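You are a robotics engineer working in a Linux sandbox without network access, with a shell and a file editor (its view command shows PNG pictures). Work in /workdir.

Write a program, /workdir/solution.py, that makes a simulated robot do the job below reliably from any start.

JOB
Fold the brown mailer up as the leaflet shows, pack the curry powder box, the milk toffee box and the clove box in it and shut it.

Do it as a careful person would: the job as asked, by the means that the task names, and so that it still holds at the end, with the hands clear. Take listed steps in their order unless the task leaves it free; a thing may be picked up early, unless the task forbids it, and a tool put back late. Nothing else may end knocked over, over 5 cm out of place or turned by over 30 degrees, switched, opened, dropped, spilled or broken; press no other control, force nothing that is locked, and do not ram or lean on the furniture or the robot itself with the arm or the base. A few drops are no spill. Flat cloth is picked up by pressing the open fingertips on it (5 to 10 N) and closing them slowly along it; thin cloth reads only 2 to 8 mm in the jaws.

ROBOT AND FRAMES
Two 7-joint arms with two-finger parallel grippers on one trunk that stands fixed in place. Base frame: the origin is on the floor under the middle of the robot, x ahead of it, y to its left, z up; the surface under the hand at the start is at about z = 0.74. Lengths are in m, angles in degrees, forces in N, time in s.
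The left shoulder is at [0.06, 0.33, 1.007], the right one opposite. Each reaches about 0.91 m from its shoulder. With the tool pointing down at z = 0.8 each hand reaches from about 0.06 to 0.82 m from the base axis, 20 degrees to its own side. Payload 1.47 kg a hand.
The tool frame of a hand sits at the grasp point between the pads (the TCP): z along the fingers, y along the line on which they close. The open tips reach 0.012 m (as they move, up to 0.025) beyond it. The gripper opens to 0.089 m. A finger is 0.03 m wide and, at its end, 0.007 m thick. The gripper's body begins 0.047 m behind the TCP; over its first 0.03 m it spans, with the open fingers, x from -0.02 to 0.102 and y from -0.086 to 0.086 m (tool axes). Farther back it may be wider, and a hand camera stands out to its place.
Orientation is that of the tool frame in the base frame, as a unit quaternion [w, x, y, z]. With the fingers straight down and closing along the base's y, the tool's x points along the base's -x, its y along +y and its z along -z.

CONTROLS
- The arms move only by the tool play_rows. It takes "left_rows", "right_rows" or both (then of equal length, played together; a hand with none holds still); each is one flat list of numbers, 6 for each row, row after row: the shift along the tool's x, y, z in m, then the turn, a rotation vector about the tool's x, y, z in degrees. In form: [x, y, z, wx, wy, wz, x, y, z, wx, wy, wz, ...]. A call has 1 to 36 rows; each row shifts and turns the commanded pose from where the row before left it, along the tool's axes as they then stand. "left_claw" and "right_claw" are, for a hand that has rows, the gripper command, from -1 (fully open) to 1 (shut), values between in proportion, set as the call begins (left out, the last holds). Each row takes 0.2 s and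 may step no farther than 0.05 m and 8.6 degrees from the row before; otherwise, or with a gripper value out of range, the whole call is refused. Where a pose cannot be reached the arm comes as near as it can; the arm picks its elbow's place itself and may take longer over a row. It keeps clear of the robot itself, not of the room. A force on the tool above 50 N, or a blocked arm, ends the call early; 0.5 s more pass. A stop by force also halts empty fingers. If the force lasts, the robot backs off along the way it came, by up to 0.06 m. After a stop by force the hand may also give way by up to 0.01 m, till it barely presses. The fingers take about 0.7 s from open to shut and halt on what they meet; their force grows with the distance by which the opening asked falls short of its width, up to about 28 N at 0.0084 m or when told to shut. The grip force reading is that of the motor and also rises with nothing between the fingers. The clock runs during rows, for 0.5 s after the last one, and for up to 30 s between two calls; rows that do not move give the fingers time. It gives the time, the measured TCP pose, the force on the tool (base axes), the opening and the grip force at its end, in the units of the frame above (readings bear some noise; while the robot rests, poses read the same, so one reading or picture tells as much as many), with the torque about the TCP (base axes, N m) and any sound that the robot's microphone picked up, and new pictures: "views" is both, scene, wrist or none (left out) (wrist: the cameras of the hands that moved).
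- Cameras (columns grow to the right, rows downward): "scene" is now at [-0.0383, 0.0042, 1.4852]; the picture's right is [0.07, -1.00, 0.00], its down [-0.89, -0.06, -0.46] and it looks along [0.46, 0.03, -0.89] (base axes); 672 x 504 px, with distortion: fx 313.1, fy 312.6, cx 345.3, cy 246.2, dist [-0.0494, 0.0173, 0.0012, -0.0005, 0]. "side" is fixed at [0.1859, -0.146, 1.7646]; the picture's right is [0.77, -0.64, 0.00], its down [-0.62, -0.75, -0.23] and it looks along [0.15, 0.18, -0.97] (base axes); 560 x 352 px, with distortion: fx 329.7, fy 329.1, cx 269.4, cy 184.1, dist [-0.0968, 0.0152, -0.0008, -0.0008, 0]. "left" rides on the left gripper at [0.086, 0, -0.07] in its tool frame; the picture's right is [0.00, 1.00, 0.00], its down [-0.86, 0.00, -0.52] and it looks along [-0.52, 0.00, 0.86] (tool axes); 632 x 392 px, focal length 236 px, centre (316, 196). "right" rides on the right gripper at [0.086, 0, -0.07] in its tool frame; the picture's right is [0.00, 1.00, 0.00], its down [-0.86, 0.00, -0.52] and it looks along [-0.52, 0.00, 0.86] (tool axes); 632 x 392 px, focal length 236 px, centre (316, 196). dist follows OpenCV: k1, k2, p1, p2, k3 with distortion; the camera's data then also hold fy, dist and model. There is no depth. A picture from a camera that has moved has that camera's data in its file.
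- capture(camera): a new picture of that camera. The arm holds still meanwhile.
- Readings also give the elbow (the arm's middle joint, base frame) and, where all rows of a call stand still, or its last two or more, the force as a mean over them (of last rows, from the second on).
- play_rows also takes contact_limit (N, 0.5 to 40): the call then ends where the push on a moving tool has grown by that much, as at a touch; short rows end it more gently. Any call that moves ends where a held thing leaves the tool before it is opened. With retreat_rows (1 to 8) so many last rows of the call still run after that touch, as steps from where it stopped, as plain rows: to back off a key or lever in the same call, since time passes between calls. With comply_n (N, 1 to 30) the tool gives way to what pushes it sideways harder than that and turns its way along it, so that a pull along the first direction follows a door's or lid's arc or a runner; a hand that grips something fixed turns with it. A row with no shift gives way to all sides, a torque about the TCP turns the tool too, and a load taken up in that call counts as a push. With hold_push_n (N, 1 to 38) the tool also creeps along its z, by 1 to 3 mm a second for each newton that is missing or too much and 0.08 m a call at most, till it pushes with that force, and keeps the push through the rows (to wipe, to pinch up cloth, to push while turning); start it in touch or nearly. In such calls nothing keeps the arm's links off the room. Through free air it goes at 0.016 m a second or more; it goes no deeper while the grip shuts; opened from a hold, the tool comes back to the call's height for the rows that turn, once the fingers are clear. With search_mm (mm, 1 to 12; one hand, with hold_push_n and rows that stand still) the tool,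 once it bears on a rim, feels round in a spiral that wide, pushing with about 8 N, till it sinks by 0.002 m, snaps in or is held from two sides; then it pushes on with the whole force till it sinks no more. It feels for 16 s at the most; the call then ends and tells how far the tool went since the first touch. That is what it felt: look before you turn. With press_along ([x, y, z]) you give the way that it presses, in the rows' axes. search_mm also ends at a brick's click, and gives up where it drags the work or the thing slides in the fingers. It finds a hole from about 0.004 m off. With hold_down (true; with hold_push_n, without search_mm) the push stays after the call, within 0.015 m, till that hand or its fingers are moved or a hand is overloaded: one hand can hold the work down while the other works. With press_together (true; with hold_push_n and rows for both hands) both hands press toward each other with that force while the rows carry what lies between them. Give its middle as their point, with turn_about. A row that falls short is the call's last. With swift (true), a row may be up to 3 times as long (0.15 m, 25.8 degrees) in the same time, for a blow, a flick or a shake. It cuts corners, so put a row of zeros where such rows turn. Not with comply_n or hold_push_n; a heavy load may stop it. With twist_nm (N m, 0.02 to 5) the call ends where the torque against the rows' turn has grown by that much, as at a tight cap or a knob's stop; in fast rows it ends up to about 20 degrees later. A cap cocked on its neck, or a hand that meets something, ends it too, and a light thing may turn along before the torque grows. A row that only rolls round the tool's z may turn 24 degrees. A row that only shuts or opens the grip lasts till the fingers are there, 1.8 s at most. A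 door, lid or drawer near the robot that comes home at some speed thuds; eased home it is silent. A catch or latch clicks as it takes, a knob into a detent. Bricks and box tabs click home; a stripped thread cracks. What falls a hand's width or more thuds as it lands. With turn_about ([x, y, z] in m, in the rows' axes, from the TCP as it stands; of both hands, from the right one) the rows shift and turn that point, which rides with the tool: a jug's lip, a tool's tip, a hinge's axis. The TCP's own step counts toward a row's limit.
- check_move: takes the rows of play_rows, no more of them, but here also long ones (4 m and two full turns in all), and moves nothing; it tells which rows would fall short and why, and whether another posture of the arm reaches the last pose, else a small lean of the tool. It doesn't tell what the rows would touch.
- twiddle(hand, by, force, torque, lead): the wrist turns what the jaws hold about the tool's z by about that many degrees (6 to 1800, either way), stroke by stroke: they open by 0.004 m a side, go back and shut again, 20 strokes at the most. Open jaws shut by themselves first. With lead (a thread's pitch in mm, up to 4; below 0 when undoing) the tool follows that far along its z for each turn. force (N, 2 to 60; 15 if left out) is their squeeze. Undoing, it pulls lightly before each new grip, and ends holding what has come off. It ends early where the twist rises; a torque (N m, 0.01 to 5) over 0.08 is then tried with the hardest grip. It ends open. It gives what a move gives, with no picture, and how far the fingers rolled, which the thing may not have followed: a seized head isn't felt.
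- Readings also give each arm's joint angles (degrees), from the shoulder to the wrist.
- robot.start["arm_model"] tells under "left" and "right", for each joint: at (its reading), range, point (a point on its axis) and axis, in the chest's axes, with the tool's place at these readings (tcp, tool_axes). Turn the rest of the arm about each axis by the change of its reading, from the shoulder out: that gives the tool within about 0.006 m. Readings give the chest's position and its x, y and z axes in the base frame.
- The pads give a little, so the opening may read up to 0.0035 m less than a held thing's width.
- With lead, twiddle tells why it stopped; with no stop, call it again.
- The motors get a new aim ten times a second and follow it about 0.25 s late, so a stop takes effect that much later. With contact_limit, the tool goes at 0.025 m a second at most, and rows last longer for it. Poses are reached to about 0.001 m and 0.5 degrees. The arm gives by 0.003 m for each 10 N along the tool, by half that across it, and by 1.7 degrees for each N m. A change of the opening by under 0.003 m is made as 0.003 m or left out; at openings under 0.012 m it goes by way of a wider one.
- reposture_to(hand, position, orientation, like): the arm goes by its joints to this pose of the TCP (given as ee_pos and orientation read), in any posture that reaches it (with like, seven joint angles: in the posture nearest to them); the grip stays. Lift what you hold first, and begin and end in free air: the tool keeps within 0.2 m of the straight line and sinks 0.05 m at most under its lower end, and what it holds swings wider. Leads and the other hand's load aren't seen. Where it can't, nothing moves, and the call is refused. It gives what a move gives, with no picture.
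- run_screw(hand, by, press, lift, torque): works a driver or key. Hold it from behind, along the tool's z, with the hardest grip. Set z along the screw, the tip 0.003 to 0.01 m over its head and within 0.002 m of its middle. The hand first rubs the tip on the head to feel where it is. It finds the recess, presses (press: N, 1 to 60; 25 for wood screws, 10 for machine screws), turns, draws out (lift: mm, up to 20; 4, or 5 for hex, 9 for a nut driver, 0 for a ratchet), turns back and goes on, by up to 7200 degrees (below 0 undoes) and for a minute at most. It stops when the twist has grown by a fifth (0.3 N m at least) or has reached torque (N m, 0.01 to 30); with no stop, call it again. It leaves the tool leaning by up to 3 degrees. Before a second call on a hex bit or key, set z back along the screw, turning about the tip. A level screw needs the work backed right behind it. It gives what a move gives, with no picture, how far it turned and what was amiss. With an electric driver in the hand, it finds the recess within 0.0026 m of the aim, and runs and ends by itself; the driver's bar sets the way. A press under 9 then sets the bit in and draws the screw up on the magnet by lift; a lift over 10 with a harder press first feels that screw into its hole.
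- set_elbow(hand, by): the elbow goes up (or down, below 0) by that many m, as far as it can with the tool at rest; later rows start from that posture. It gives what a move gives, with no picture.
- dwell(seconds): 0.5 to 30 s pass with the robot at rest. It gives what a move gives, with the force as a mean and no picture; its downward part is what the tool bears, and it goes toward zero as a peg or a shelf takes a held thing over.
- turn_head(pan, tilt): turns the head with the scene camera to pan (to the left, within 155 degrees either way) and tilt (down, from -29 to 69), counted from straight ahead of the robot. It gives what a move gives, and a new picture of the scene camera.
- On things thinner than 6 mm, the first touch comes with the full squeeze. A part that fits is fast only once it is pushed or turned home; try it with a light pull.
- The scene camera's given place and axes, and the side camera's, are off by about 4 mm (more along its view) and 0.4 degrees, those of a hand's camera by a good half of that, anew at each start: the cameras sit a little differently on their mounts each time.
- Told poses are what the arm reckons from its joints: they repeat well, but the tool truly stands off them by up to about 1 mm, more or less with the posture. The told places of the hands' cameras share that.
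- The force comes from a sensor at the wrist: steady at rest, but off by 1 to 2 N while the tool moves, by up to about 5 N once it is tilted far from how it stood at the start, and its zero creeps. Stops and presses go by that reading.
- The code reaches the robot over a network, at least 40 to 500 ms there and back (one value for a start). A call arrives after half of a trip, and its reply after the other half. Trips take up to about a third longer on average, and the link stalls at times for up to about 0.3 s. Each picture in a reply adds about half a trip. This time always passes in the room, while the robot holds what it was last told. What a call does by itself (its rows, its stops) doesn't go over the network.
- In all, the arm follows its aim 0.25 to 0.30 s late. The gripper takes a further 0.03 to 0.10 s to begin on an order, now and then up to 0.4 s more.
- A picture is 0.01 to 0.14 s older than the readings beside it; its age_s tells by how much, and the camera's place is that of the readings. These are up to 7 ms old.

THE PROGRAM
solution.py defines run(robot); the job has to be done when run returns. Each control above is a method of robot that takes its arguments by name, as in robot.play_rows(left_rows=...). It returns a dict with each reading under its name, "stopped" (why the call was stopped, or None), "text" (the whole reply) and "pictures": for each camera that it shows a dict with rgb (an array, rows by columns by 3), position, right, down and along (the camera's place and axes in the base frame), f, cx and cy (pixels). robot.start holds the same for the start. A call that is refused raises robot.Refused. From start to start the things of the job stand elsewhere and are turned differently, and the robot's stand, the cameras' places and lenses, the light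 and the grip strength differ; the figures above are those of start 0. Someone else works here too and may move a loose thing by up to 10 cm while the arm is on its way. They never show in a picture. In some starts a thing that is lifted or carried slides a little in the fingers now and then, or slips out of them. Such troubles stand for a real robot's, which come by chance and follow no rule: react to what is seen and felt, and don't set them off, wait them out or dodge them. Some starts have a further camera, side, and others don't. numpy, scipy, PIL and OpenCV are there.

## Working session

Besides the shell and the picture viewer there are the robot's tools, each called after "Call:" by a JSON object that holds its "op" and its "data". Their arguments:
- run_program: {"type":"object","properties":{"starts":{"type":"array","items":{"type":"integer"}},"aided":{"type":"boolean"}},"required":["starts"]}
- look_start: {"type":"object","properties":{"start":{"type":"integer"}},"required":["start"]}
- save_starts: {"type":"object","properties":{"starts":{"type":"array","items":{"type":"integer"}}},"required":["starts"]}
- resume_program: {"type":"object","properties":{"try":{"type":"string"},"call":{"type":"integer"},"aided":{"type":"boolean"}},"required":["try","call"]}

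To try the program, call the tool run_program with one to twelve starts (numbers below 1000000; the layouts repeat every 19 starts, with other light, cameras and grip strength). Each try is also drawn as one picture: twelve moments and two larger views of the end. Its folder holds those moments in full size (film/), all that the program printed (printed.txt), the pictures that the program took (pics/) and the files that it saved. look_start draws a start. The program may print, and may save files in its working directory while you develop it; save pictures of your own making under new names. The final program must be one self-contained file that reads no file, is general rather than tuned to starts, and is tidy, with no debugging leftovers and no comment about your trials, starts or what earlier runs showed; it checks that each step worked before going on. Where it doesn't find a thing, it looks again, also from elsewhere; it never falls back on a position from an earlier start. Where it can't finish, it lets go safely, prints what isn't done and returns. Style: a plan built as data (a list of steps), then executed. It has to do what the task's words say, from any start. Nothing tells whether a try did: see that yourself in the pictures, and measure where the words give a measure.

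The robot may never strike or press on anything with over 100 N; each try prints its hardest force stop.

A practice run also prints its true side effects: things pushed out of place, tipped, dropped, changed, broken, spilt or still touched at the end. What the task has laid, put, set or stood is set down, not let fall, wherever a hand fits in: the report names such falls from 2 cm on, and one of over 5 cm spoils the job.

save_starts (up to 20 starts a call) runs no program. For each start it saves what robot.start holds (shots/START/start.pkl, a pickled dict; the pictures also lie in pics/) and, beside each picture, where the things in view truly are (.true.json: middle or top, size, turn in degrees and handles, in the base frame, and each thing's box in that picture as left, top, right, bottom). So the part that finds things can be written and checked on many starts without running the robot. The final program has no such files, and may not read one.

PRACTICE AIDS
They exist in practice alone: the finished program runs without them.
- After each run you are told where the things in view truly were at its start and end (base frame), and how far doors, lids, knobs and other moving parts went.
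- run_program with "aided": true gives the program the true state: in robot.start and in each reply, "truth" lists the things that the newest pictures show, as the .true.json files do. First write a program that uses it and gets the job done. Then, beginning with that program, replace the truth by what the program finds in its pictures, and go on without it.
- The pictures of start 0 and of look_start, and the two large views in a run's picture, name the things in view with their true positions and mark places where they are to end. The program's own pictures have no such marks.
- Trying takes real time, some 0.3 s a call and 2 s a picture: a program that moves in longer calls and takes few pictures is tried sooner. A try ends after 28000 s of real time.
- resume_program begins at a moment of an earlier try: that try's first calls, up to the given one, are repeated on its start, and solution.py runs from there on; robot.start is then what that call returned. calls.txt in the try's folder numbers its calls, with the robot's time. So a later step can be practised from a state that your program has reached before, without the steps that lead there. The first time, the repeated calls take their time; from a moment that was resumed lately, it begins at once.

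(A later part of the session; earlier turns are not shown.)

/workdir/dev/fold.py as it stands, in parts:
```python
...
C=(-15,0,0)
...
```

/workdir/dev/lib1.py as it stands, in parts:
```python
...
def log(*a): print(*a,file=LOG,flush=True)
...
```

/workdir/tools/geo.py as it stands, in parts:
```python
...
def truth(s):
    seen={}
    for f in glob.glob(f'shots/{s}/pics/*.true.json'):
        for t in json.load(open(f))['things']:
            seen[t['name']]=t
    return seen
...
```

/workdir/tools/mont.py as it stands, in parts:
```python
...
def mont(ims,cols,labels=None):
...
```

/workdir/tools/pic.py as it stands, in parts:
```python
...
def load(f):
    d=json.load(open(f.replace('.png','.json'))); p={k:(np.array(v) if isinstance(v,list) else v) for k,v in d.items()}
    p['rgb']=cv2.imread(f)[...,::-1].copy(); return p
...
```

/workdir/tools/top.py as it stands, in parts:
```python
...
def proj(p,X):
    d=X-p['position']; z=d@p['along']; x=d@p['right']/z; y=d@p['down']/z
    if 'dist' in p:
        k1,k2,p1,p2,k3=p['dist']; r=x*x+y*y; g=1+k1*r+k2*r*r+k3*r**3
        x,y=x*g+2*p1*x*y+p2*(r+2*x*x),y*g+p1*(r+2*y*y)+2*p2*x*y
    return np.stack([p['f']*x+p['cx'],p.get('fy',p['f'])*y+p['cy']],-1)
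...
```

```bash
cd /workdir; cat tools/b.sh tools/l.sh tools/s.sh tools/geo.py tools/top.py tools/pic.py tools/mont.py tools/clear.py; ls runs; ls shots/0 shots/0/pics; cat shots/0/pics/*scene.true.json | head -c 5000
```

```text
cd /workdir; cat dev/lib1.py "$@" > solution.py; python3 -m py_compile solution.py
cd /workdir; R=$(ls -d runs/* | tail -1); echo $R; cat $R/log.txt | cut -c1-${1:-220}
cd /workdir; sh tools/l.sh 400 | sed "s/([lr] [^)]*)//; s/J\[[^]]*\]//; s/, 'SND.*\]}/}/; s/  */ /g; s/\[ /[/g" | grep -v '^[0-9]* [lr] tip.*[^}]$' | cut -c1-${1:-170}
import json,glob,numpy as np,collections
acc=collections.defaultdict(list)
def truth(s):
    seen={}
    for f in glob.glob(f'shots/{s}/pics/*.true.json'):
        for t in json.load(open(f))['things']:
            seen[t['name']]=t
    return seen
if __name__=='__main__':
  names=collections.Counter()
  for s in range(19):
    seen=truth(s)
    names.update(seen.keys())
    m=seen['brown mailer']; c=np.array(m['centre']); 
    ax=[np.array(t['axis']) for n,t in seen.items() if 'back wall' in n]
    a=np.radians(m['yaw'])
    X=np.array([np.cos(a),np.sin(a),0]); Y=np.array([-np.sin(a),np.cos(a),0])
    print(s,m['centre'],m['yaw']+90,[ (n[:5],seen[n]['centre'][:2],seen[n]['yaw']) for n in('curry powder box','milk toffee box','clove box') if n in seen])
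    for n,t in seen.items():
        if 'mailer' in n and 'pivot' in t:
            f=lambda p:[(np.array(p)-c)@X,(np.array(p)-c)@Y]
            acc[n].append(f(t['centre'])+f(t['pivot'])+(f(t['handles'][0]) if 'handles' in t else [0,0])+[np.array(t['axis'])@X,np.array(t['axis'])@Y]+t['shut_open'])
  for n in sorted(acc): 
    a=np.array(acc[n]); print(f'{n:32s}',len(a),np.round(a.mean(0)[:6]*1000,1),np.round(a.mean(0)[6:],2))
  print(names)
import pickle,numpy as np,cv2,sys
sys.path.insert(0,'tools')
from mont import mont
from geo import truth
def proj(p,X):
    d=X-p['position']; z=d@p['along']; x=d@p['right']/z; y=d@p['down']/z
    if 'dist' in p:
        k1,k2,p1,p2,k3=p['dist']; r=x*x+y*y; g=1+k1*r+k2*r*r+k3*r**3
        x,y=x*g+2*p1*x*y+p2*(r+2*x*x),y*g+p1*(r+2*y*y)+2*p2*x*y
    return np.stack([p['f']*x+p['cx'],p.get('fy',p['f'])*y+p['cy']],-1)
def top(p,x0=0.1,x1=0.85,y0=-0.35,y1=0.7,s=0.0025,z=0.742):
    X,Y=np.meshgrid(np.arange(x1,x0,-s),np.arange(y1,y0,-s),indexing='ij')
    q=proj(p,np.stack([X,Y,X*0+z],-1)).astype(np.float32)
    return cv2.remap(p['rgb'][...,::-1].copy(),q[...,0],q[...,1],cv2.INTER_CUBIC)
if __name__=='__main__':
    ims=[];L=[]
    for s in range(19):
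        d=pickle.load(open(f'shots/{s}/start.pkl','rb')); im=top(d['pictures']['scene'])
        for x in(0.2,0.4,0.6,0.8): cv2.line(im,(0,int((0.85-x)/.0025)),(12,int((0.85-x)/.0025)),(0,0,255),2)
        for y in(-0.2,0,0.2,0.4,0.6): cv2.line(im,(int((0.7-y)/.0025),288),(int((0.7-y)/.0025),300),(0,0,255) if y else(0,255,0),2)
        m=truth(s)['brown mailer']
        ims.append(im);L.append(f"{s} {m['centre'][:2]} {m['yaw']+90:.0f}")
    cv2.imwrite('pics/a.png',mont(ims[:12],4,L[:12])); cv2.imwrite('pics/b.png',mont(ims[12:],4,L[12:]))
import json,cv2,numpy as np,sys
sys.path.insert(0,'tools')
from top import proj
def load(f):
    d=json.load(open(f.replace('.png','.json'))); p={k:(np.array(v) if isinstance(v,list) else v) for k,v in d.items()}
    p['rgb']=cv2.imread(f)[...,::-1].copy(); return p
def rect(p,c,yaw,u0,u1,v0,v1,s,z=0.7429):
    U,V=np.meshgrid(np.arange(u1,u0,-s),np.arange(v1,v0,-s),indexing='ij'); a=np.radians(yaw)
    X=np.stack([c[0]+(U*np.cos(a)-V*np.sin(a))/1000,c[1]+(U*np.sin(a)+V*np.cos(a))/1000,U*0+z],-1)
    q=proj(p,X).astype(np.float32)
    return cv2.remap(p['rgb'][...,::-1].copy(),q[...,0],q[...,1],cv2.INTER_CUBIC)
import sys,cv2,numpy as np
def mont(ims,cols,labels=None):
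    h=max(i.shape[0] for i in ims); w=max(i.shape[1] for i in ims)
    rows=(len(ims)+cols-1)//cols
    M=np.zeros((rows*h,cols*w,3),np.uint8)
    for k,i in enumerate(ims):
        i=i.copy()
        if labels: cv2.putText(i,str(labels[k]),(4,16),0,0.55,(0,255,255),2)
        M[k//cols*h:k//cols*h+i.shape[0],k%cols*w:k%cols*w+i.shape[1]]=i
    return M
if __name__=='__main__':
    out=sys.argv[1]; cols=int(sys.argv[2]); sc=float(sys.argv[3])
    fs=sys.argv[4:]
    ims=[cv2.resize(cv2.imread(f),None,fx=sc,fy=sc,interpolation=cv2.INTER_AREA if sc<1 else cv2.INTER_CUBIC) for f in fs]
    cv2.imwrite(out,mont(ims,cols,[f.split('/')[-1][:-4] for f in fs]))
import numpy as np,cv2
from scipy.spatial.transform import Rotation as Rot
def rz(a): return Rot.from_euler('z',a,degrees=True).as_matrix()
def attitude(az,lu,lv): return Rot.from_rotvec([-lv,lu,0],degrees=True).as_matrix()@rz(az)@np.diag([1.,-1,-1])
def reach(g): return 25.6-55+np.sqrt(55**2-(g/2-9)**2)
def sd(a): return np.sin(np.radians(a))
def cd(a): return np.cos(np.radians(a))
def hand(g):
    "boxes (name,x0,x1,y0,y1,h0,h1), h up from the tips"
    r=reach(g); B=[]
    for s in(-1,1):
        for n,x,a,b,h0,h1 in(('tip',15,0,6.5,0,10),('fing',15,0,12,10,44),('l1',15,0,25,44,55),('l2',15,0,49-g*.08,55,r+50)):
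            y=sorted((s*(g/2+a),s*(g/2+b))); B.append((n,-x,x,*y,h0,h1))
    B+=[('body',-20,20,-50-g*.3,50+g*.3,r+47,r+80),('body2',-37,37,-50,50,r+80,r+150),('dark',-60,-37,-18,18,r+82,r+120),
        ('cam',68,104,-21,21,r+50,r+90),('brk',20,70,-12,12,r+62,r+100),('wrist',-42,42,-42,42,r+150,r+290)]
    return B
def poly(P,st=3):
    P=np.array(P,np.float32); lo,hi=P.min(0),P.max(0)
    G=[(x,y) for x in np.arange(lo[0],hi[0],st) for y in np.arange(lo[1],hi[1],st) if cv2.pointPolygonTest(P,(float(x),float(y)),False)>=0]
    for a,b in zip(P,np.roll(P,1,0)): G+=list(np.linspace(a,b,int(np.linalg.norm(a-b)/2)+2))
    return np.array(G)
WING=poly([(2,0),(5,10),(10,20),(18,30),(30,40),(50,50),(84,50),(102,0)]); EAR=poly([(2,0),(2,50),(43,50),(56,27),(58,0)])
def mailer(B=85,F=85,Lid=0,T=0,W=(0,0),BE=(0,0),FE=(0,0),sides=(0,0)):
    o={}
    def panel(O,A,Bv,P): return O+P[:,:1]*A+P[:,1:]*Bv
    V=np.array([0,1.,0]); dirn=lambda t,e=1:np.array([e*cd(t),0,sd(t)])
    R=lambda a,w:poly([(0,-w),(a,-w),(a,w),(0,w)])
    Ob=np.array([56.5,0,1.5]); Of=np.array([-56.5,0,1.5]); Ol=Ob+60.9*dirn(B); Ot=Ol+109.6*dirn(B+Lid)
    o['B']=panel(Ob,dirn(B),V,R(60.9,92)); o['F']=panel(Of,dirn(F,-1),V,R(60.5,92))
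    o['Lid']=panel(Ol,dirn(B+Lid),V,R(109.6,84)); o['T']=panel(Ot,dirn(B+Lid+T),V,poly([(0,-78),(40,-78),(50,-72),(54,-60),(54,60),(50,72),(40,78),(0,78)]))
        c='lr'[i]
        o[c+'W']=panel(Ol+84.4*s*V,dirn(B+Lid),s*V*cd(W[i])+dirn(B+Lid+90)*sd(W[i]),WING)
        o[c+'BE']=panel(Ob+92.4*s*V,dirn(B),s*V*cd(BE[i])+dirn(B+90)*sd(BE[i]),EAR)
        o[c+'FE']=panel(Of+92.4*s*V,dirn(F,-1),s*V*cd(FE[i])+dirn(F+90,-1)*sd(FE[i]),EAR)
        if sides[i]:
            for n,v in(('O',95.8),('I',88.8)): o[c+n]=panel(np.array([0,s*v,1.5]),np.array([0,0,1.]),np.array([1.,0,0]),R(62,56))
    o['table']=panel(np.array([0,0,1.5]),np.array([1.,0,0]),V,np.array([(x,y) for x in range(-300,300,8) for y in range(-400,400,8)],float))
    return o
def clear(tip,R,g,M,skip=()):
    out=[]
    for k,P in M.items():
        Q=(P-tip)@R*[1,1,-1]
        for n,*b in hand(g):
            if (k,n) in skip or k in skip: continue
            b=np.array(b).reshape(3,2); d=np.maximum(b[:,0]-Q,Q-b[:,1])
            out.append((round(float((np.linalg.norm(np.maximum(d,0),axis=1)+np.minimum(d.max(1),0)).min())-1.5,1),k,n))
    return sorted(out)
002_start9
003_start9
004_start9
005_start9
006_start9
007_start9
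008_start9
009_start9
010_start9
011_start9
012_start9
013_start9
014_start9
015_start9
016_start9
017_start9
018_start9
019_start14
020_start9
021_start9
022_start9
023_start9
024_start9
025_start9
026_start9
027_start9
028_start9
029_start9
030_start9
031_start9
032_start9
033_start9
034_start9
035_start9
036_start9
037_start9
038_start9
039_start9
040_start9
041_start9
shots/0:
pics
start.pkl

shots/0/pics:
000_left.json
000_left.png
000_left.true.json
000_right.json
000_right.png
000_right.true.json
000_scene.json
000_scene.png
000_scene.true.json
000_side.json
000_side.png
000_side.true.json
{"time_s": 0.0, "things": [{"name": "brown mailer", "centre": [0.329, 0.158, 0.741], "size": [0.191, 0.113, 0.003], "yaw": -57.0, "tilt": 0, "foot_top_z": [0.74, 0.743], "box": [257, 217, 340, 282]}, {"name": "curry powder box", "centre": [0.385, -0.202, 0.75], "size": [0.085, 0.04, 0.02], "yaw": 142.0, "tilt": 0, "foot_top_z": [0.74, 0.76], "box": [417, 219, 448, 251]}, {"name": "brown mailer inside", "top": [0.332, 0.16, 0.743], "size": [0.147, 0.086], "yaw": -57.0}, {"name": "milk toffee box", "centre": [0.482, -0.196, 0.749], "size": [0.08, 0.042, 0.018], "yaw": 102.0, "tilt": 0, "foot_top_z": [0.74, 0.758], "box": [413, 196, 445, 215]}, {"name": "clove box", "centre": [0.242, -0.149, 0.749], "size": [0.072, 0.036, 0.018], "yaw": -91.0, "tilt": 0, "foot_top_z": [0.74, 0.758], "box": [400, 275, 431, 293]}, {"name": "cup lid", "centre": [0.567, -0.35, 0.746], "size": [0.05, 0.05, 0.012], "yaw": 90.0, "tilt": 0, "foot_top_z": [0.74, 0.751], "box": [469, 177, 487, 193]}, {"name": "cup lid", "centre": [0.485, -0.372, 0.746], "size": [0.05, 0.05, 0.012], "yaw": 90.0, "tilt": 0, "foot_top_z": [0.74, 0.751], "box": [480, 200, 500, 217]}, {"name": "cup lid", "centre": [0.481, -0.454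, 0.746], "size": [0.05, 0.05, 0.012], "yaw": 90.0, "tilt": 0, "foot_top_z": [0.74, 0.751], "box": [509, 203, 528, 220]}, {"name": "box cover", "centre": [0.65, -0.502, 0.767], "size": [0.217, 0.217, 0.055], "yaw": 90.0, "tilt": 0, "foot_top_z": [0.74, 0.795], "box": [488, 137, 562, 197]}, {"name": "cup lid", "centre": [0.485, -0.535, 0.746], "size": [0.05, 0.05, 0.012], "yaw": 90.0, "tilt": 0, "foot_top_z": [0.74, 0.751], "box": [536, 204, 556, 221]}, {"name": "brown mailer back wall", "centre": [0.402, 0.205, 0.741], "moves": "turns", "axis": [0.54, -0.84, 0.0], "pivot": [0.376, 0.189, 0.741], "now": -0.0, "shut_open": [90.0, 0.0], "box": [250, 201, 320, 246]}, {"name": "brown mailer lid", "centre": [0.473, 0.252, 0.741], "moves": "turns", "axis": [0.54, -0.84, 0.0], "pivot": [0.427, 0.222, 0.741], "now": -0.0, "shut_open": [90.0, 0.0], "box": [238, 177, 307, 228]}, {"name": "brown mailer right back ear", "centre": [0.465, 0.106, 0.741], "handles": [[0.472, 0.088, 0.741]], "moves": "turns", "axis": [-0.84, -0.54, 0.0], "pivot": [0.453, 0.128, 0.741], "now": 0.0, "shut_open": [90.0, 0.0], "box": [310, 199, 334, 217]}, {"name": "brown mailer right lid wing", "centre": [0.532, 0.162, 0.741], "handles": [[0.554, 0.151, 0.741]], "moves": "turns", "axis": [-0.84, -0.54, 0.0], "pivot": [0.518, 0.18, 0.741], "now": 0.0, "shut_open": [90.0, 0.0], "box": [292, 175, 316, 202]}, {"name": "brown mailer right outer wall", "centre": [0.398, 0.052, 0.741], "moves": "turns", "axis": [-0.84, -0.54, 0.0], "pivot": [0.381, 0.077, 0.741], "now": -0.0, "shut_open": [90.0, 0.0], "box": [321, 207, 360, 248]}, {"name": "brown mailer left back ear", "centre": [0.337, 0.303, 0.741], "handles": [[0.323, 0.317, 0.741]], "moves": "turns", "axis": [0.84, 0.54, 0.0], "pivot": [0.352, 0.283, 0.741], "now":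 0.0, "shut_open": [90.0, 0.0], "box": [234, 229, 257, 253]}]}
```

View /workdir/start0/pics/000_scene.png

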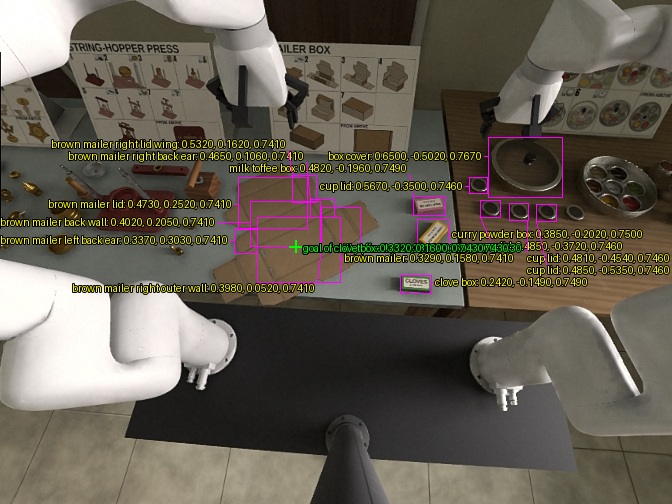

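View /workdir/start0/pics/000_left.png

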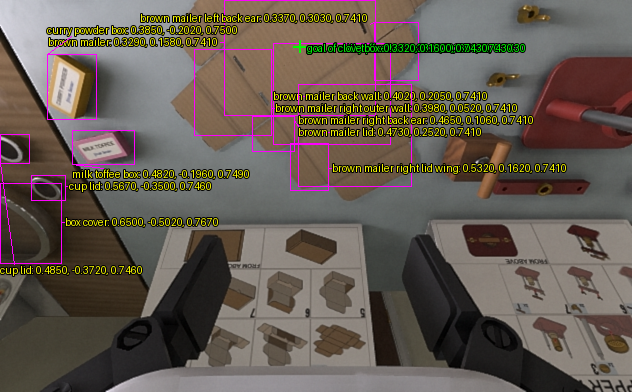

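```bash
cd /workdir; python3 tools/top.py; python3 tools/geo.py | head -19 | sed 's/np.float64//g'
```

```text
0 [0.329, 0.158, 0.741] 33.0 [('curry', [0.385, -0.202], 142.0), ('milk ', [0.482, -0.196], 102.0), ('clove', [0.242, -0.149], -91.0)]
1 [0.395, 0.163, 0.741] -35.0 [('curry', [0.577, -0.196], -175.0), ('milk ', [0.464, -0.135], 69.0), ('clove', [0.366, -0.2], 35.0)]
2 [0.31, 0.188, 0.741] 18.0 [('curry', [0.281, -0.125], -23.0), ('milk ', [0.381, -0.119], -111.0), ('clove', [0.472, -0.105], 95.0)]
3 [0.341, 0.214, 0.741] 20.0 [('curry', [0.281, -0.033], -108.0), ('milk ', [0.473, -0.087], 85.0), ('clove', [0.355, -0.175], 33.0)]
4 [0.438, 0.212, 0.741] -23.0 [('curry', [0.377, -0.115], -113.0), ('milk ', [0.469, -0.125], -71.0), ('clove', [0.556, -0.093], 137.0)]
5 [0.365, 0.168, 0.741] -12.0 [('curry', [0.295, -0.126], 116.0), ('milk ', [0.62, -0.108], -75.0), ('clove', [0.452, -0.088], -144.0)]
6 [0.373, 0.201, 0.741] -10.0 [('curry', [0.313, -0.089], 121.0), ('milk ', [0.53, -0.024], -25.0), ('clove', [0.469, -0.117], -96.0)]
7 [0.323, 0.092, 0.741] 2.0 [('curry', [0.294, -0.196], -86.0), ('milk ', [0.381, -0.247], 159.0), ('clove', [0.592, -0.241], 134.0)]
8 [0.331, 0.185, 0.741] 6.0 [('curry', [0.589, -0.056], -118.0), ('milk ', [0.369, -0.068], -158.0), ('clove', [0.468, -0.082], 108.0)]
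9 [0.337, 0.163, 0.741] -8.0 [('curry', [0.524, -0.062], 18.0), ('milk ', [0.406, -0.136], 9.0), ('clove', [0.547, -0.166], -154.0)]
10 [0.397, 0.142, 0.741] 30.0 [('curry', [0.383, -0.155], 84.0), ('milk ', [0.517, -0.117], 173.0), ('clove', [0.527, -0.213], -154.0)]
11 [0.427, 0.208, 0.741] 8.0 [('curry', [0.334, -0.08], -175.0), ('milk ', [0.37, -0.202], 85.0), ('clove', [0.605, 0.03], 93.0)]
12 [0.327, 0.093, 0.741] 5.0 [('curry', [0.603, -0.201], 54.0), ('milk ', [0.497, -0.158], 41.0), ('clove', [0.366, -0.199], 42.0)]
13 [0.424, 0.164, 0.741] 10.0 [('curry', [0.578, -0.007], 5.0), ('milk ', [0.361, -0.134], 53.0), ('clove', [0.615, -0.179], 134.0)]
14 [0.416, 0.275, 0.741] 5.0 [('curry', [0.339, -0.041], 134.0), ('milk ', [0.583, 0.002], 22.0), ('clove', [0.463, -0.034], -103.0)]
15 [0.377, 0.09, 0.741] 20.0 [('curry', [0.277, -0.199], -104.0), ('milk ', [0.361, -0.233], -93.0), ('clove', [0.497, -0.236], 50.0)]
16 [0.393, 0.182, 0.741] 22.0 [('curry', [0.267, -0.065], 118.0), ('milk ', [0.37, -0.109], 32.0), ('clove', [0.499, -0.144], 53.0)]
17 [0.432, 0.142, 0.741] 19.0 [('curry', [0.397, -0.117], -73.0), ('milk ', [0.516, -0.129], -123.0), ('clove', [0.647, -0.103], 175.0)]
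18 [0.381, 0.183, 0.741] -6.0 [('curry', [0.543, -0.032], 82.0), ('milk ', [0.314, -0.115], 70.0), ('clove', [0.432, -0.071], 10.0)]
```

View /workdir/pics/a.png

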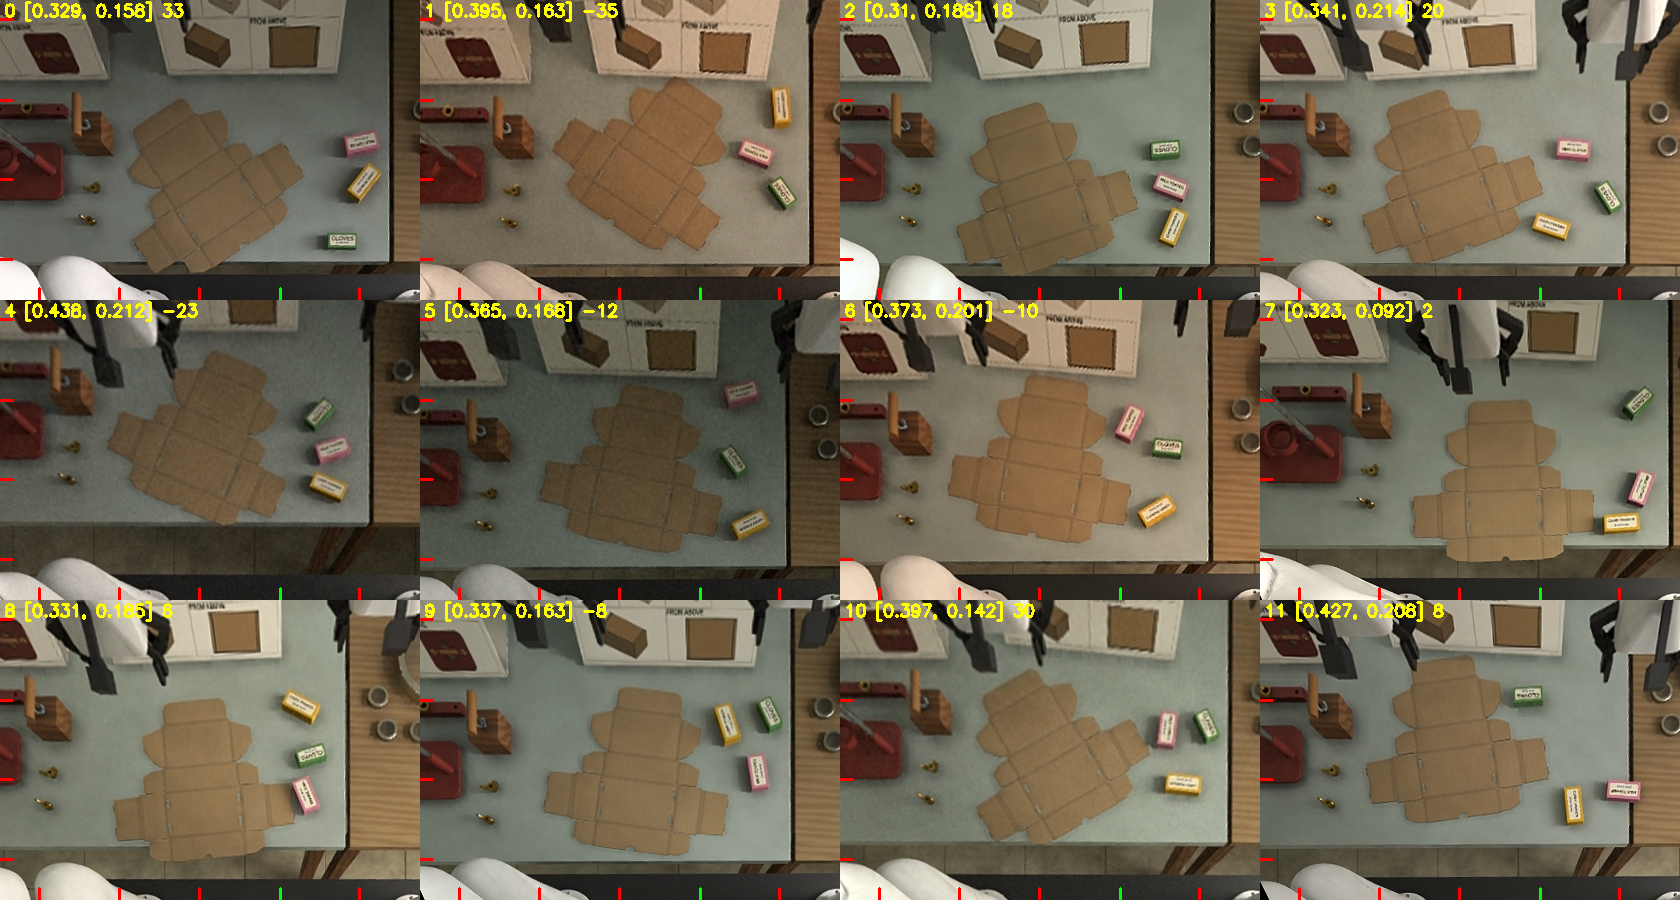

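View /workdir/pics/b.png

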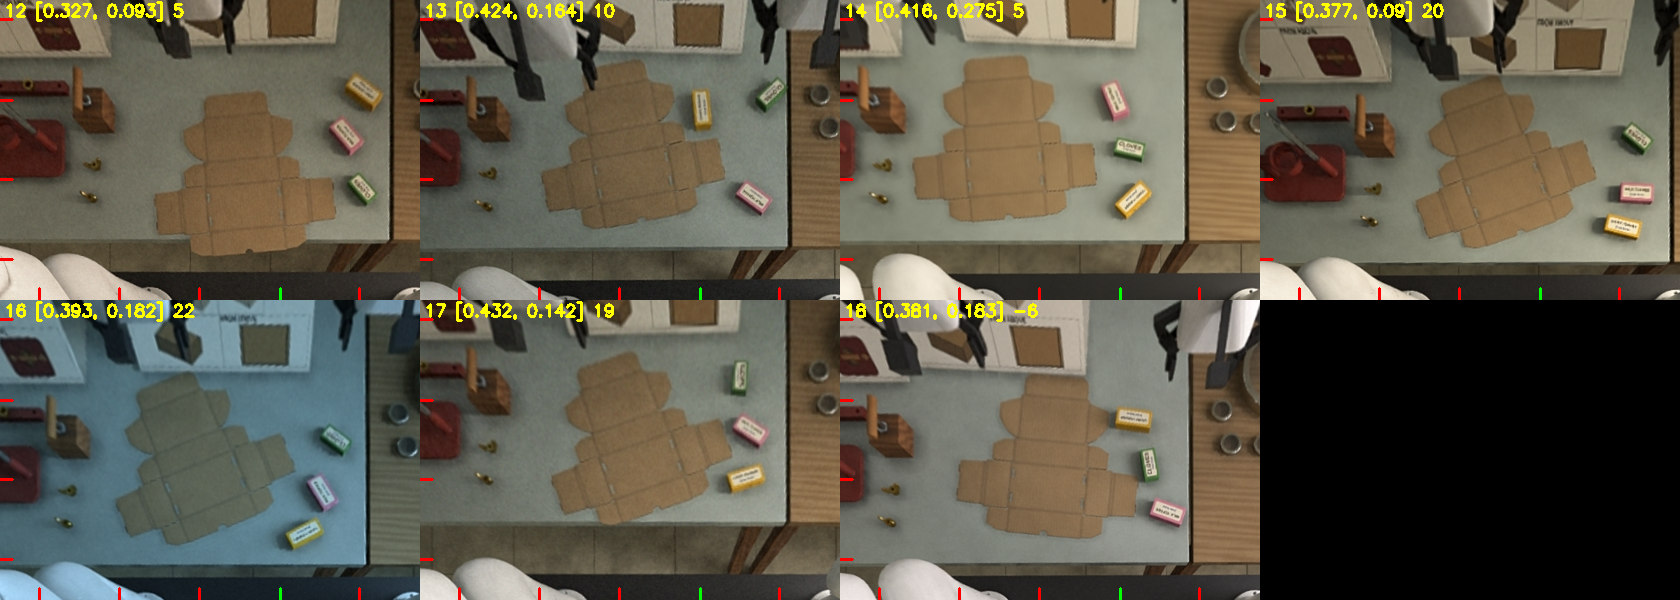

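```bash
cd /workdir; ls pics | head -50; python3 - <<'E'
import sys; sys.path.insert(0,'tools')
from geo import truth
for s in (9,15):
    for n,t in truth(s).items():
        if 'mailer' not in n and 'size' in t: print(s,n,t.get('centre'),t['size'],t.get('foot_top_z'))
import pickle
for s in range(19):
    d=pickle.load(open(f'shots/{s}/start.pkl','rb')); p=d['pictures']
    print(s,[ (k,p[k]['rgb'].shape[:2],round(p[k]['f']),'dist' in p[k]) for k in p if k in('left','right','scene')],d['head pan, tilt'])
E
```

```text
a.png
b.png
9 curry powder box [0.524, -0.062, 0.75] [0.085, 0.04, 0.02] [0.74, 0.76]
9 milk toffee box [0.406, -0.136, 0.749] [0.08, 0.042, 0.018] [0.74, 0.758]
9 clove box [0.547, -0.166, 0.749] [0.072, 0.036, 0.018] [0.74, 0.758]
9 cup lid [0.485, -0.322, 0.746] [0.05, 0.05, 0.012] [0.74, 0.751]
15 curry powder box [0.277, -0.199, 0.75] [0.085, 0.04, 0.02] [0.74, 0.76]
15 milk toffee box [0.361, -0.233, 0.749] [0.08, 0.042, 0.018] [0.74, 0.758]
15 clove box [0.497, -0.236, 0.749] [0.072, 0.036, 0.018] [0.74, 0.758]
0 [('scene', (504, 672), 313, True), ('right', (392, 632), 236, False), ('left', (392, 632), 236, False)] [3.7, 62.9]
1 [('scene', (504, 672), 290, True), ('right', (392, 632), 236, False), ('left', (392, 632), 236, False)] [10.4, 59.9]
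2 [('scene', (504, 672), 334, True), ('right', (392, 632), 236, False), ('left', (392, 632), 236, False)] [17.7, 65.3]
3 [('scene', (504, 672), 353, True), ('right', (392, 632), 236, False), ('left', (392, 632), 236, False)] [0.3, 61.6]
4 [('scene', (504, 672), 287, True), ('right', (392, 632), 236, False), ('left', (392, 632), 236, False)] [13.3, 58.9]
5 [('scene', (504, 672), 299, True), ('right', (392, 632), 236, False), ('left', (392, 632), 236, False)] [9.6, 59.3]
6 [('scene', (504, 672), 283, True), ('right', (392, 632), 236, False), ('left', (392, 632), 236, False)] [18.0, 59.5]
7 [('scene', (504, 672), 338, True), ('right', (392, 632), 236, False), ('left', (392, 632), 236, False)] [-5.1, 58.0]
8 [('scene', (504, 672), 304, True), ('right', (392, 632), 236, False), ('left', (392, 632), 236, False)] [3.7, 58.5]
9 [('scene', (504, 672), 361, True), ('right', (392, 632), 236, False), ('left', (392, 632), 236, False)] [-1.7, 59.8]
10 [('scene', (504, 672), 268, True), ('right', (392, 632), 236, False), ('left', (392, 632), 236, False)] [4.4, 58.6]
11 [('scene', (504, 672), 364, True), ('right', (392, 632), 236, False), ('left', (392, 632), 236, False)] [-1.1, 57.3]
12 [('scene', (504, 672), 306, True), ('right', (392, 632), 236, False), ('left', (392, 632), 236, False)] [-9.0, 59.1]
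13 [('scene', (504, 672), 307, True), ('right', (392, 632), 236, False), ('left', (392, 632), 236, False)] [14.5, 57.9]
14 [('scene', (504, 672), 315, True), ('right', (392, 632), 236, False), ('left', (392, 632), 236, False)] [19.4, 60.4]
15 [('scene', (504, 672), 299, True), ('right', (392, 632), 236, False), ('left', (392, 632), 236, False)] [2.0, 62.3]
16 [('scene', (504, 672), 281, True), ('right', (392, 632), 236, False), ('left', (392, 632), 236, False)] [12.7, 60.5]
17 [('scene', (504, 672), 267, True), ('right', (392, 632), 236, False), ('left', (392, 632), 236, False)] [2.3, 54.4]
18 [('scene', (504, 672), 363, True), ('right', (392, 632), 236, False), ('left', (392, 632), 236, False)] [9.6, 59.2]
```

```bash
cd /workdir; python3 - <<'E'
import cv2,pickle,numpy as np
ims=[]
for s in (0,2,9,14):
    d=pickle.load(open(f'shots/{s}/start.pkl','rb')); ims.append(d['pictures']['left']['rgb'][::-1,::-1,::-1])
a=cv2.imread('shots/2/pics/000_scene.png'); b=cv2.imread('shots/9/pics/000_scene.png')
cv2.imwrite('pics/a.png',np.hstack([cv2.resize(a[0:170,250:520],None,fx=3,fy=3,interpolation=cv2.INTER_CUBIC),cv2.resize(b[0:170,180:450],None,fx=3,fy=3,interpolation=cv2.INTER_CUBIC)]))
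E
ls runs/002_start9/pics | head -30
```

```text
000_left.json
000_left.png
000_right.json
000_right.png
000_scene.json
000_scene.png
000_side.json
000_side.png
003_scene.json
003_scene.png
004_left.json
004_left.png
004_scene.json
004_scene.png
005_left.json
005_left.png
006_left.json
006_left.png
007_left.json
007_left.png
009_left.json
009_left.png
010_left.json
010_left.png
011_right.json
011_right.png
011_scene.json
011_scene.png
012_left.json
012_left.png
```

View /workdir/pics/a.png

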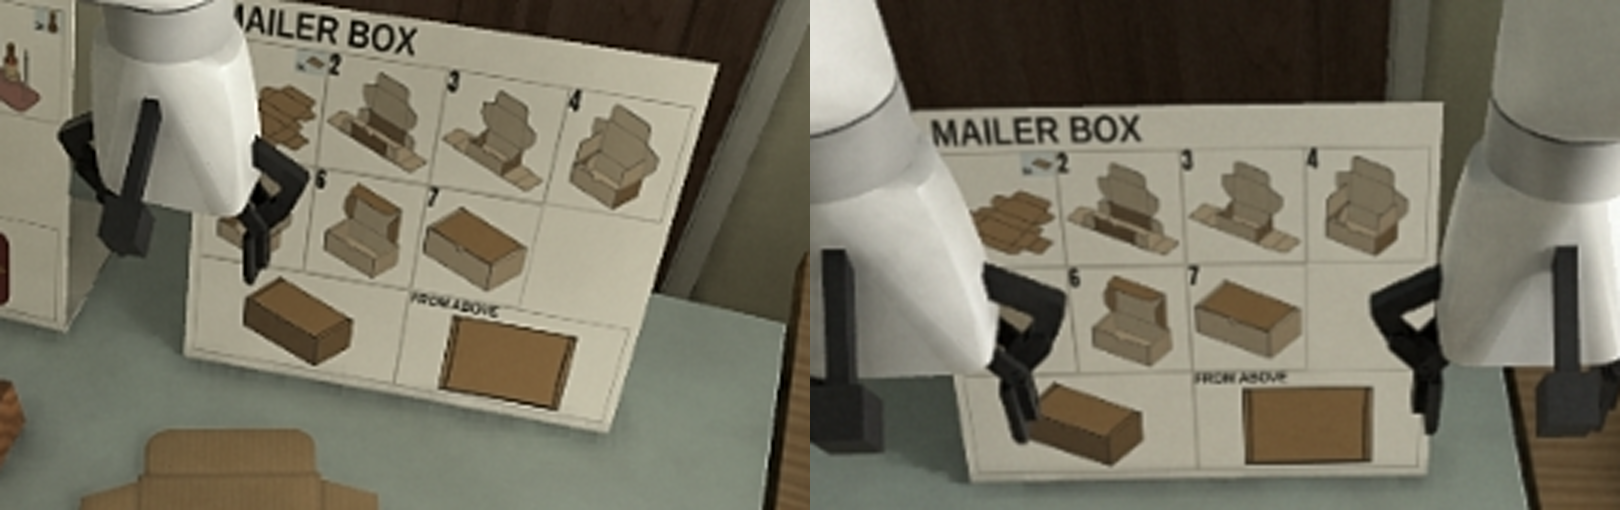

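```bash
cd /workdir; cat > tools/col.py <<'E'
import pickle,numpy as np,cv2,sys
sys.path.insert(0,'tools')
from geo import truth
from top import proj
from mont import mont
def chroma(rgb,s=1.0):
    L=np.log(cv2.GaussianBlur(rgb.astype(np.float32),(0,0),s)+4)
    return np.dstack([L[...,0]-L[...,2],L[...,1]-(L[...,0]+L[...,2])/2,L.mean(2)])
ims=[]
for s in range(19):
    d=pickle.load(open(f'shots/{s}/start.pkl','rb')); T=truth(s); m=T['brown mailer']; a=np.radians(m['yaw']+90)
    M=lambda u,v:np.array([m['centre'][0]+(u*np.cos(a)-v*np.sin(a))/1000,m['centre'][1]+(u*np.sin(a)+v*np.cos(a))/1000,.743])
    out=f'{s:2d}'
    for cam in('scene','left'):
        p=d['pictures'][cam]; C=chroma(p['rgb'])
        def at(P):
            q=proj(p,np.array(P)).round().astype(int); ok=(q[:,0]>=0)&(q[:,0]<C.shape[1])&(q[:,1]>=0)&(q[:,1]<C.shape[0]); q=q[ok]
            return np.median(C[q[:,1],q[:,0]],0) if len(q) else np.zeros(3)*np.nan
        card=at([M(u,v) for u in range(-40,200,20) for v in range(-60,60,20)]); tab=at([M(u,v*k) for u in range(70,130,10) for v in range(160,200,10) for k in(1,-1)])
        out+=f' | {cam} tab{np.round(tab,2)} card-tab{np.round(card-tab,2)}'
        if s in(1,5,8,16):
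            D=C-tab; ims.append(np.clip(np.dstack([128-D[...,0]*200,128+D[...,1]*700,128+D[...,0]*200]),0,255).astype(np.uint8)[:392])
    print(out)
cv2.imwrite('pics/a.png',mont(ims,2))
E
python3 tools/col.py
```

```text
 0 | scene tab[0.03 0.05 4.7 ] card-tab[ 0.48  0.   -0.2 ] | left tab[-0.04  0.01  4.89] card-tab[ 0.47  0.   -0.2 ]
 1 | scene tab[0.25 0.04 4.83] card-tab[ 0.5   0.01 -0.24] | left tab[0.15 0.06 4.96] card-tab[ 0.5   0.02 -0.29]
 2 | scene tab[0.07 0.08 4.79] card-tab[ 0.49  0.01 -0.25] | left tab[0.13 0.06 5.06] card-tab[ 0.49  0.02 -0.43]
 3 | scene tab[0.1  0.06 4.96] card-tab[ 0.48  0.01 -0.26] | left tab[0.02 0.07 4.74] card-tab[ 0.48  0.01 -0.25]
 4 | scene tab[0.06 0.06 4.63] card-tab[ 0.48  0.   -0.23] | left tab[0.03 0.07 4.8 ] card-tab[ 0.49  0.01 -0.22]
 5 | scene tab[0.07 0.1  4.38] card-tab[ 0.49  0.   -0.18] | left tab[0.06 0.09 4.76] card-tab[ 0.48  0.   -0.19]
 6 | scene tab[0.23 0.05 4.89] card-tab[ 0.49  0.01 -0.23] | left tab[0.14 0.05 4.94] card-tab[ 0.5   0.02 -0.28]
 7 | scene tab[0.09 0.08 4.9 ] card-tab[ 0.49  0.01 -0.2 ] | left tab[0.12 0.08 4.8 ] card-tab[ 0.48  0.01 -0.25]
 8 | scene tab[0.08 0.08 4.96] card-tab[ 0.49  0.01 -0.22] | left tab[0.06 0.08 4.88] card-tab[ 0.49  0.01 -0.24]
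 9 | scene tab[0.03 0.07 4.88] card-tab[ 0.48  0.01 -0.22] | left tab[0.09 0.07 4.88] card-tab[ 0.49  0.01 -0.21]
10 | scene tab[0.08 0.08 4.91] card-tab[ 0.48  0.01 -0.21] | left tab[0.14 0.08 4.95] card-tab[ 0.47  0.01 -0.21]
11 | scene tab[0.05 0.06 4.79] card-tab[ 0.48  0.01 -0.16] | left tab[0.08 0.07 4.76] card-tab[ 0.49  0.01 -0.17]
12 | scene tab[0.16 0.07 4.78] card-tab[ 0.49  0.01 -0.23] | left tab[0.07 0.06 4.74] card-tab[ 0.48  0.01 -0.23]
13 | scene tab[0.07 0.08 4.65] card-tab[ 0.46 -0.   -0.13] | left tab[0.07 0.06 4.69] card-tab[ 0.48  0.   -0.13]
14 | scene tab[0.11 0.07 4.96] card-tab[ 0.48  0.02 -0.22] | left tab[0.12 0.07 5.03] card-tab[ 0.48  0.02 -0.22]
15 | scene tab[0.13 0.08 4.81] card-tab[ 0.48  0.01 -0.21] | left tab[0.15 0.08 4.85] card-tab[ 0.48  0.01 -0.19]
16 | scene tab[-0.41  0.11  4.73] card-tab[ 0.47 -0.   -0.19] | left tab[-0.05  0.06  4.86] card-tab[ 0.47  0.   -0.19]
17 | scene tab[0.05 0.07 4.84] card-tab[ 0.48  0.   -0.22] | left tab[0.04 0.07 4.89] card-tab[ 0.48  0.   -0.23]
18 | scene tab[0.04 0.05 4.86] card-tab[ 0.48  0.   -0.17] | left tab[0.06 0.04 4.86] card-tab[ 0.48  0.01 -0.16]
```

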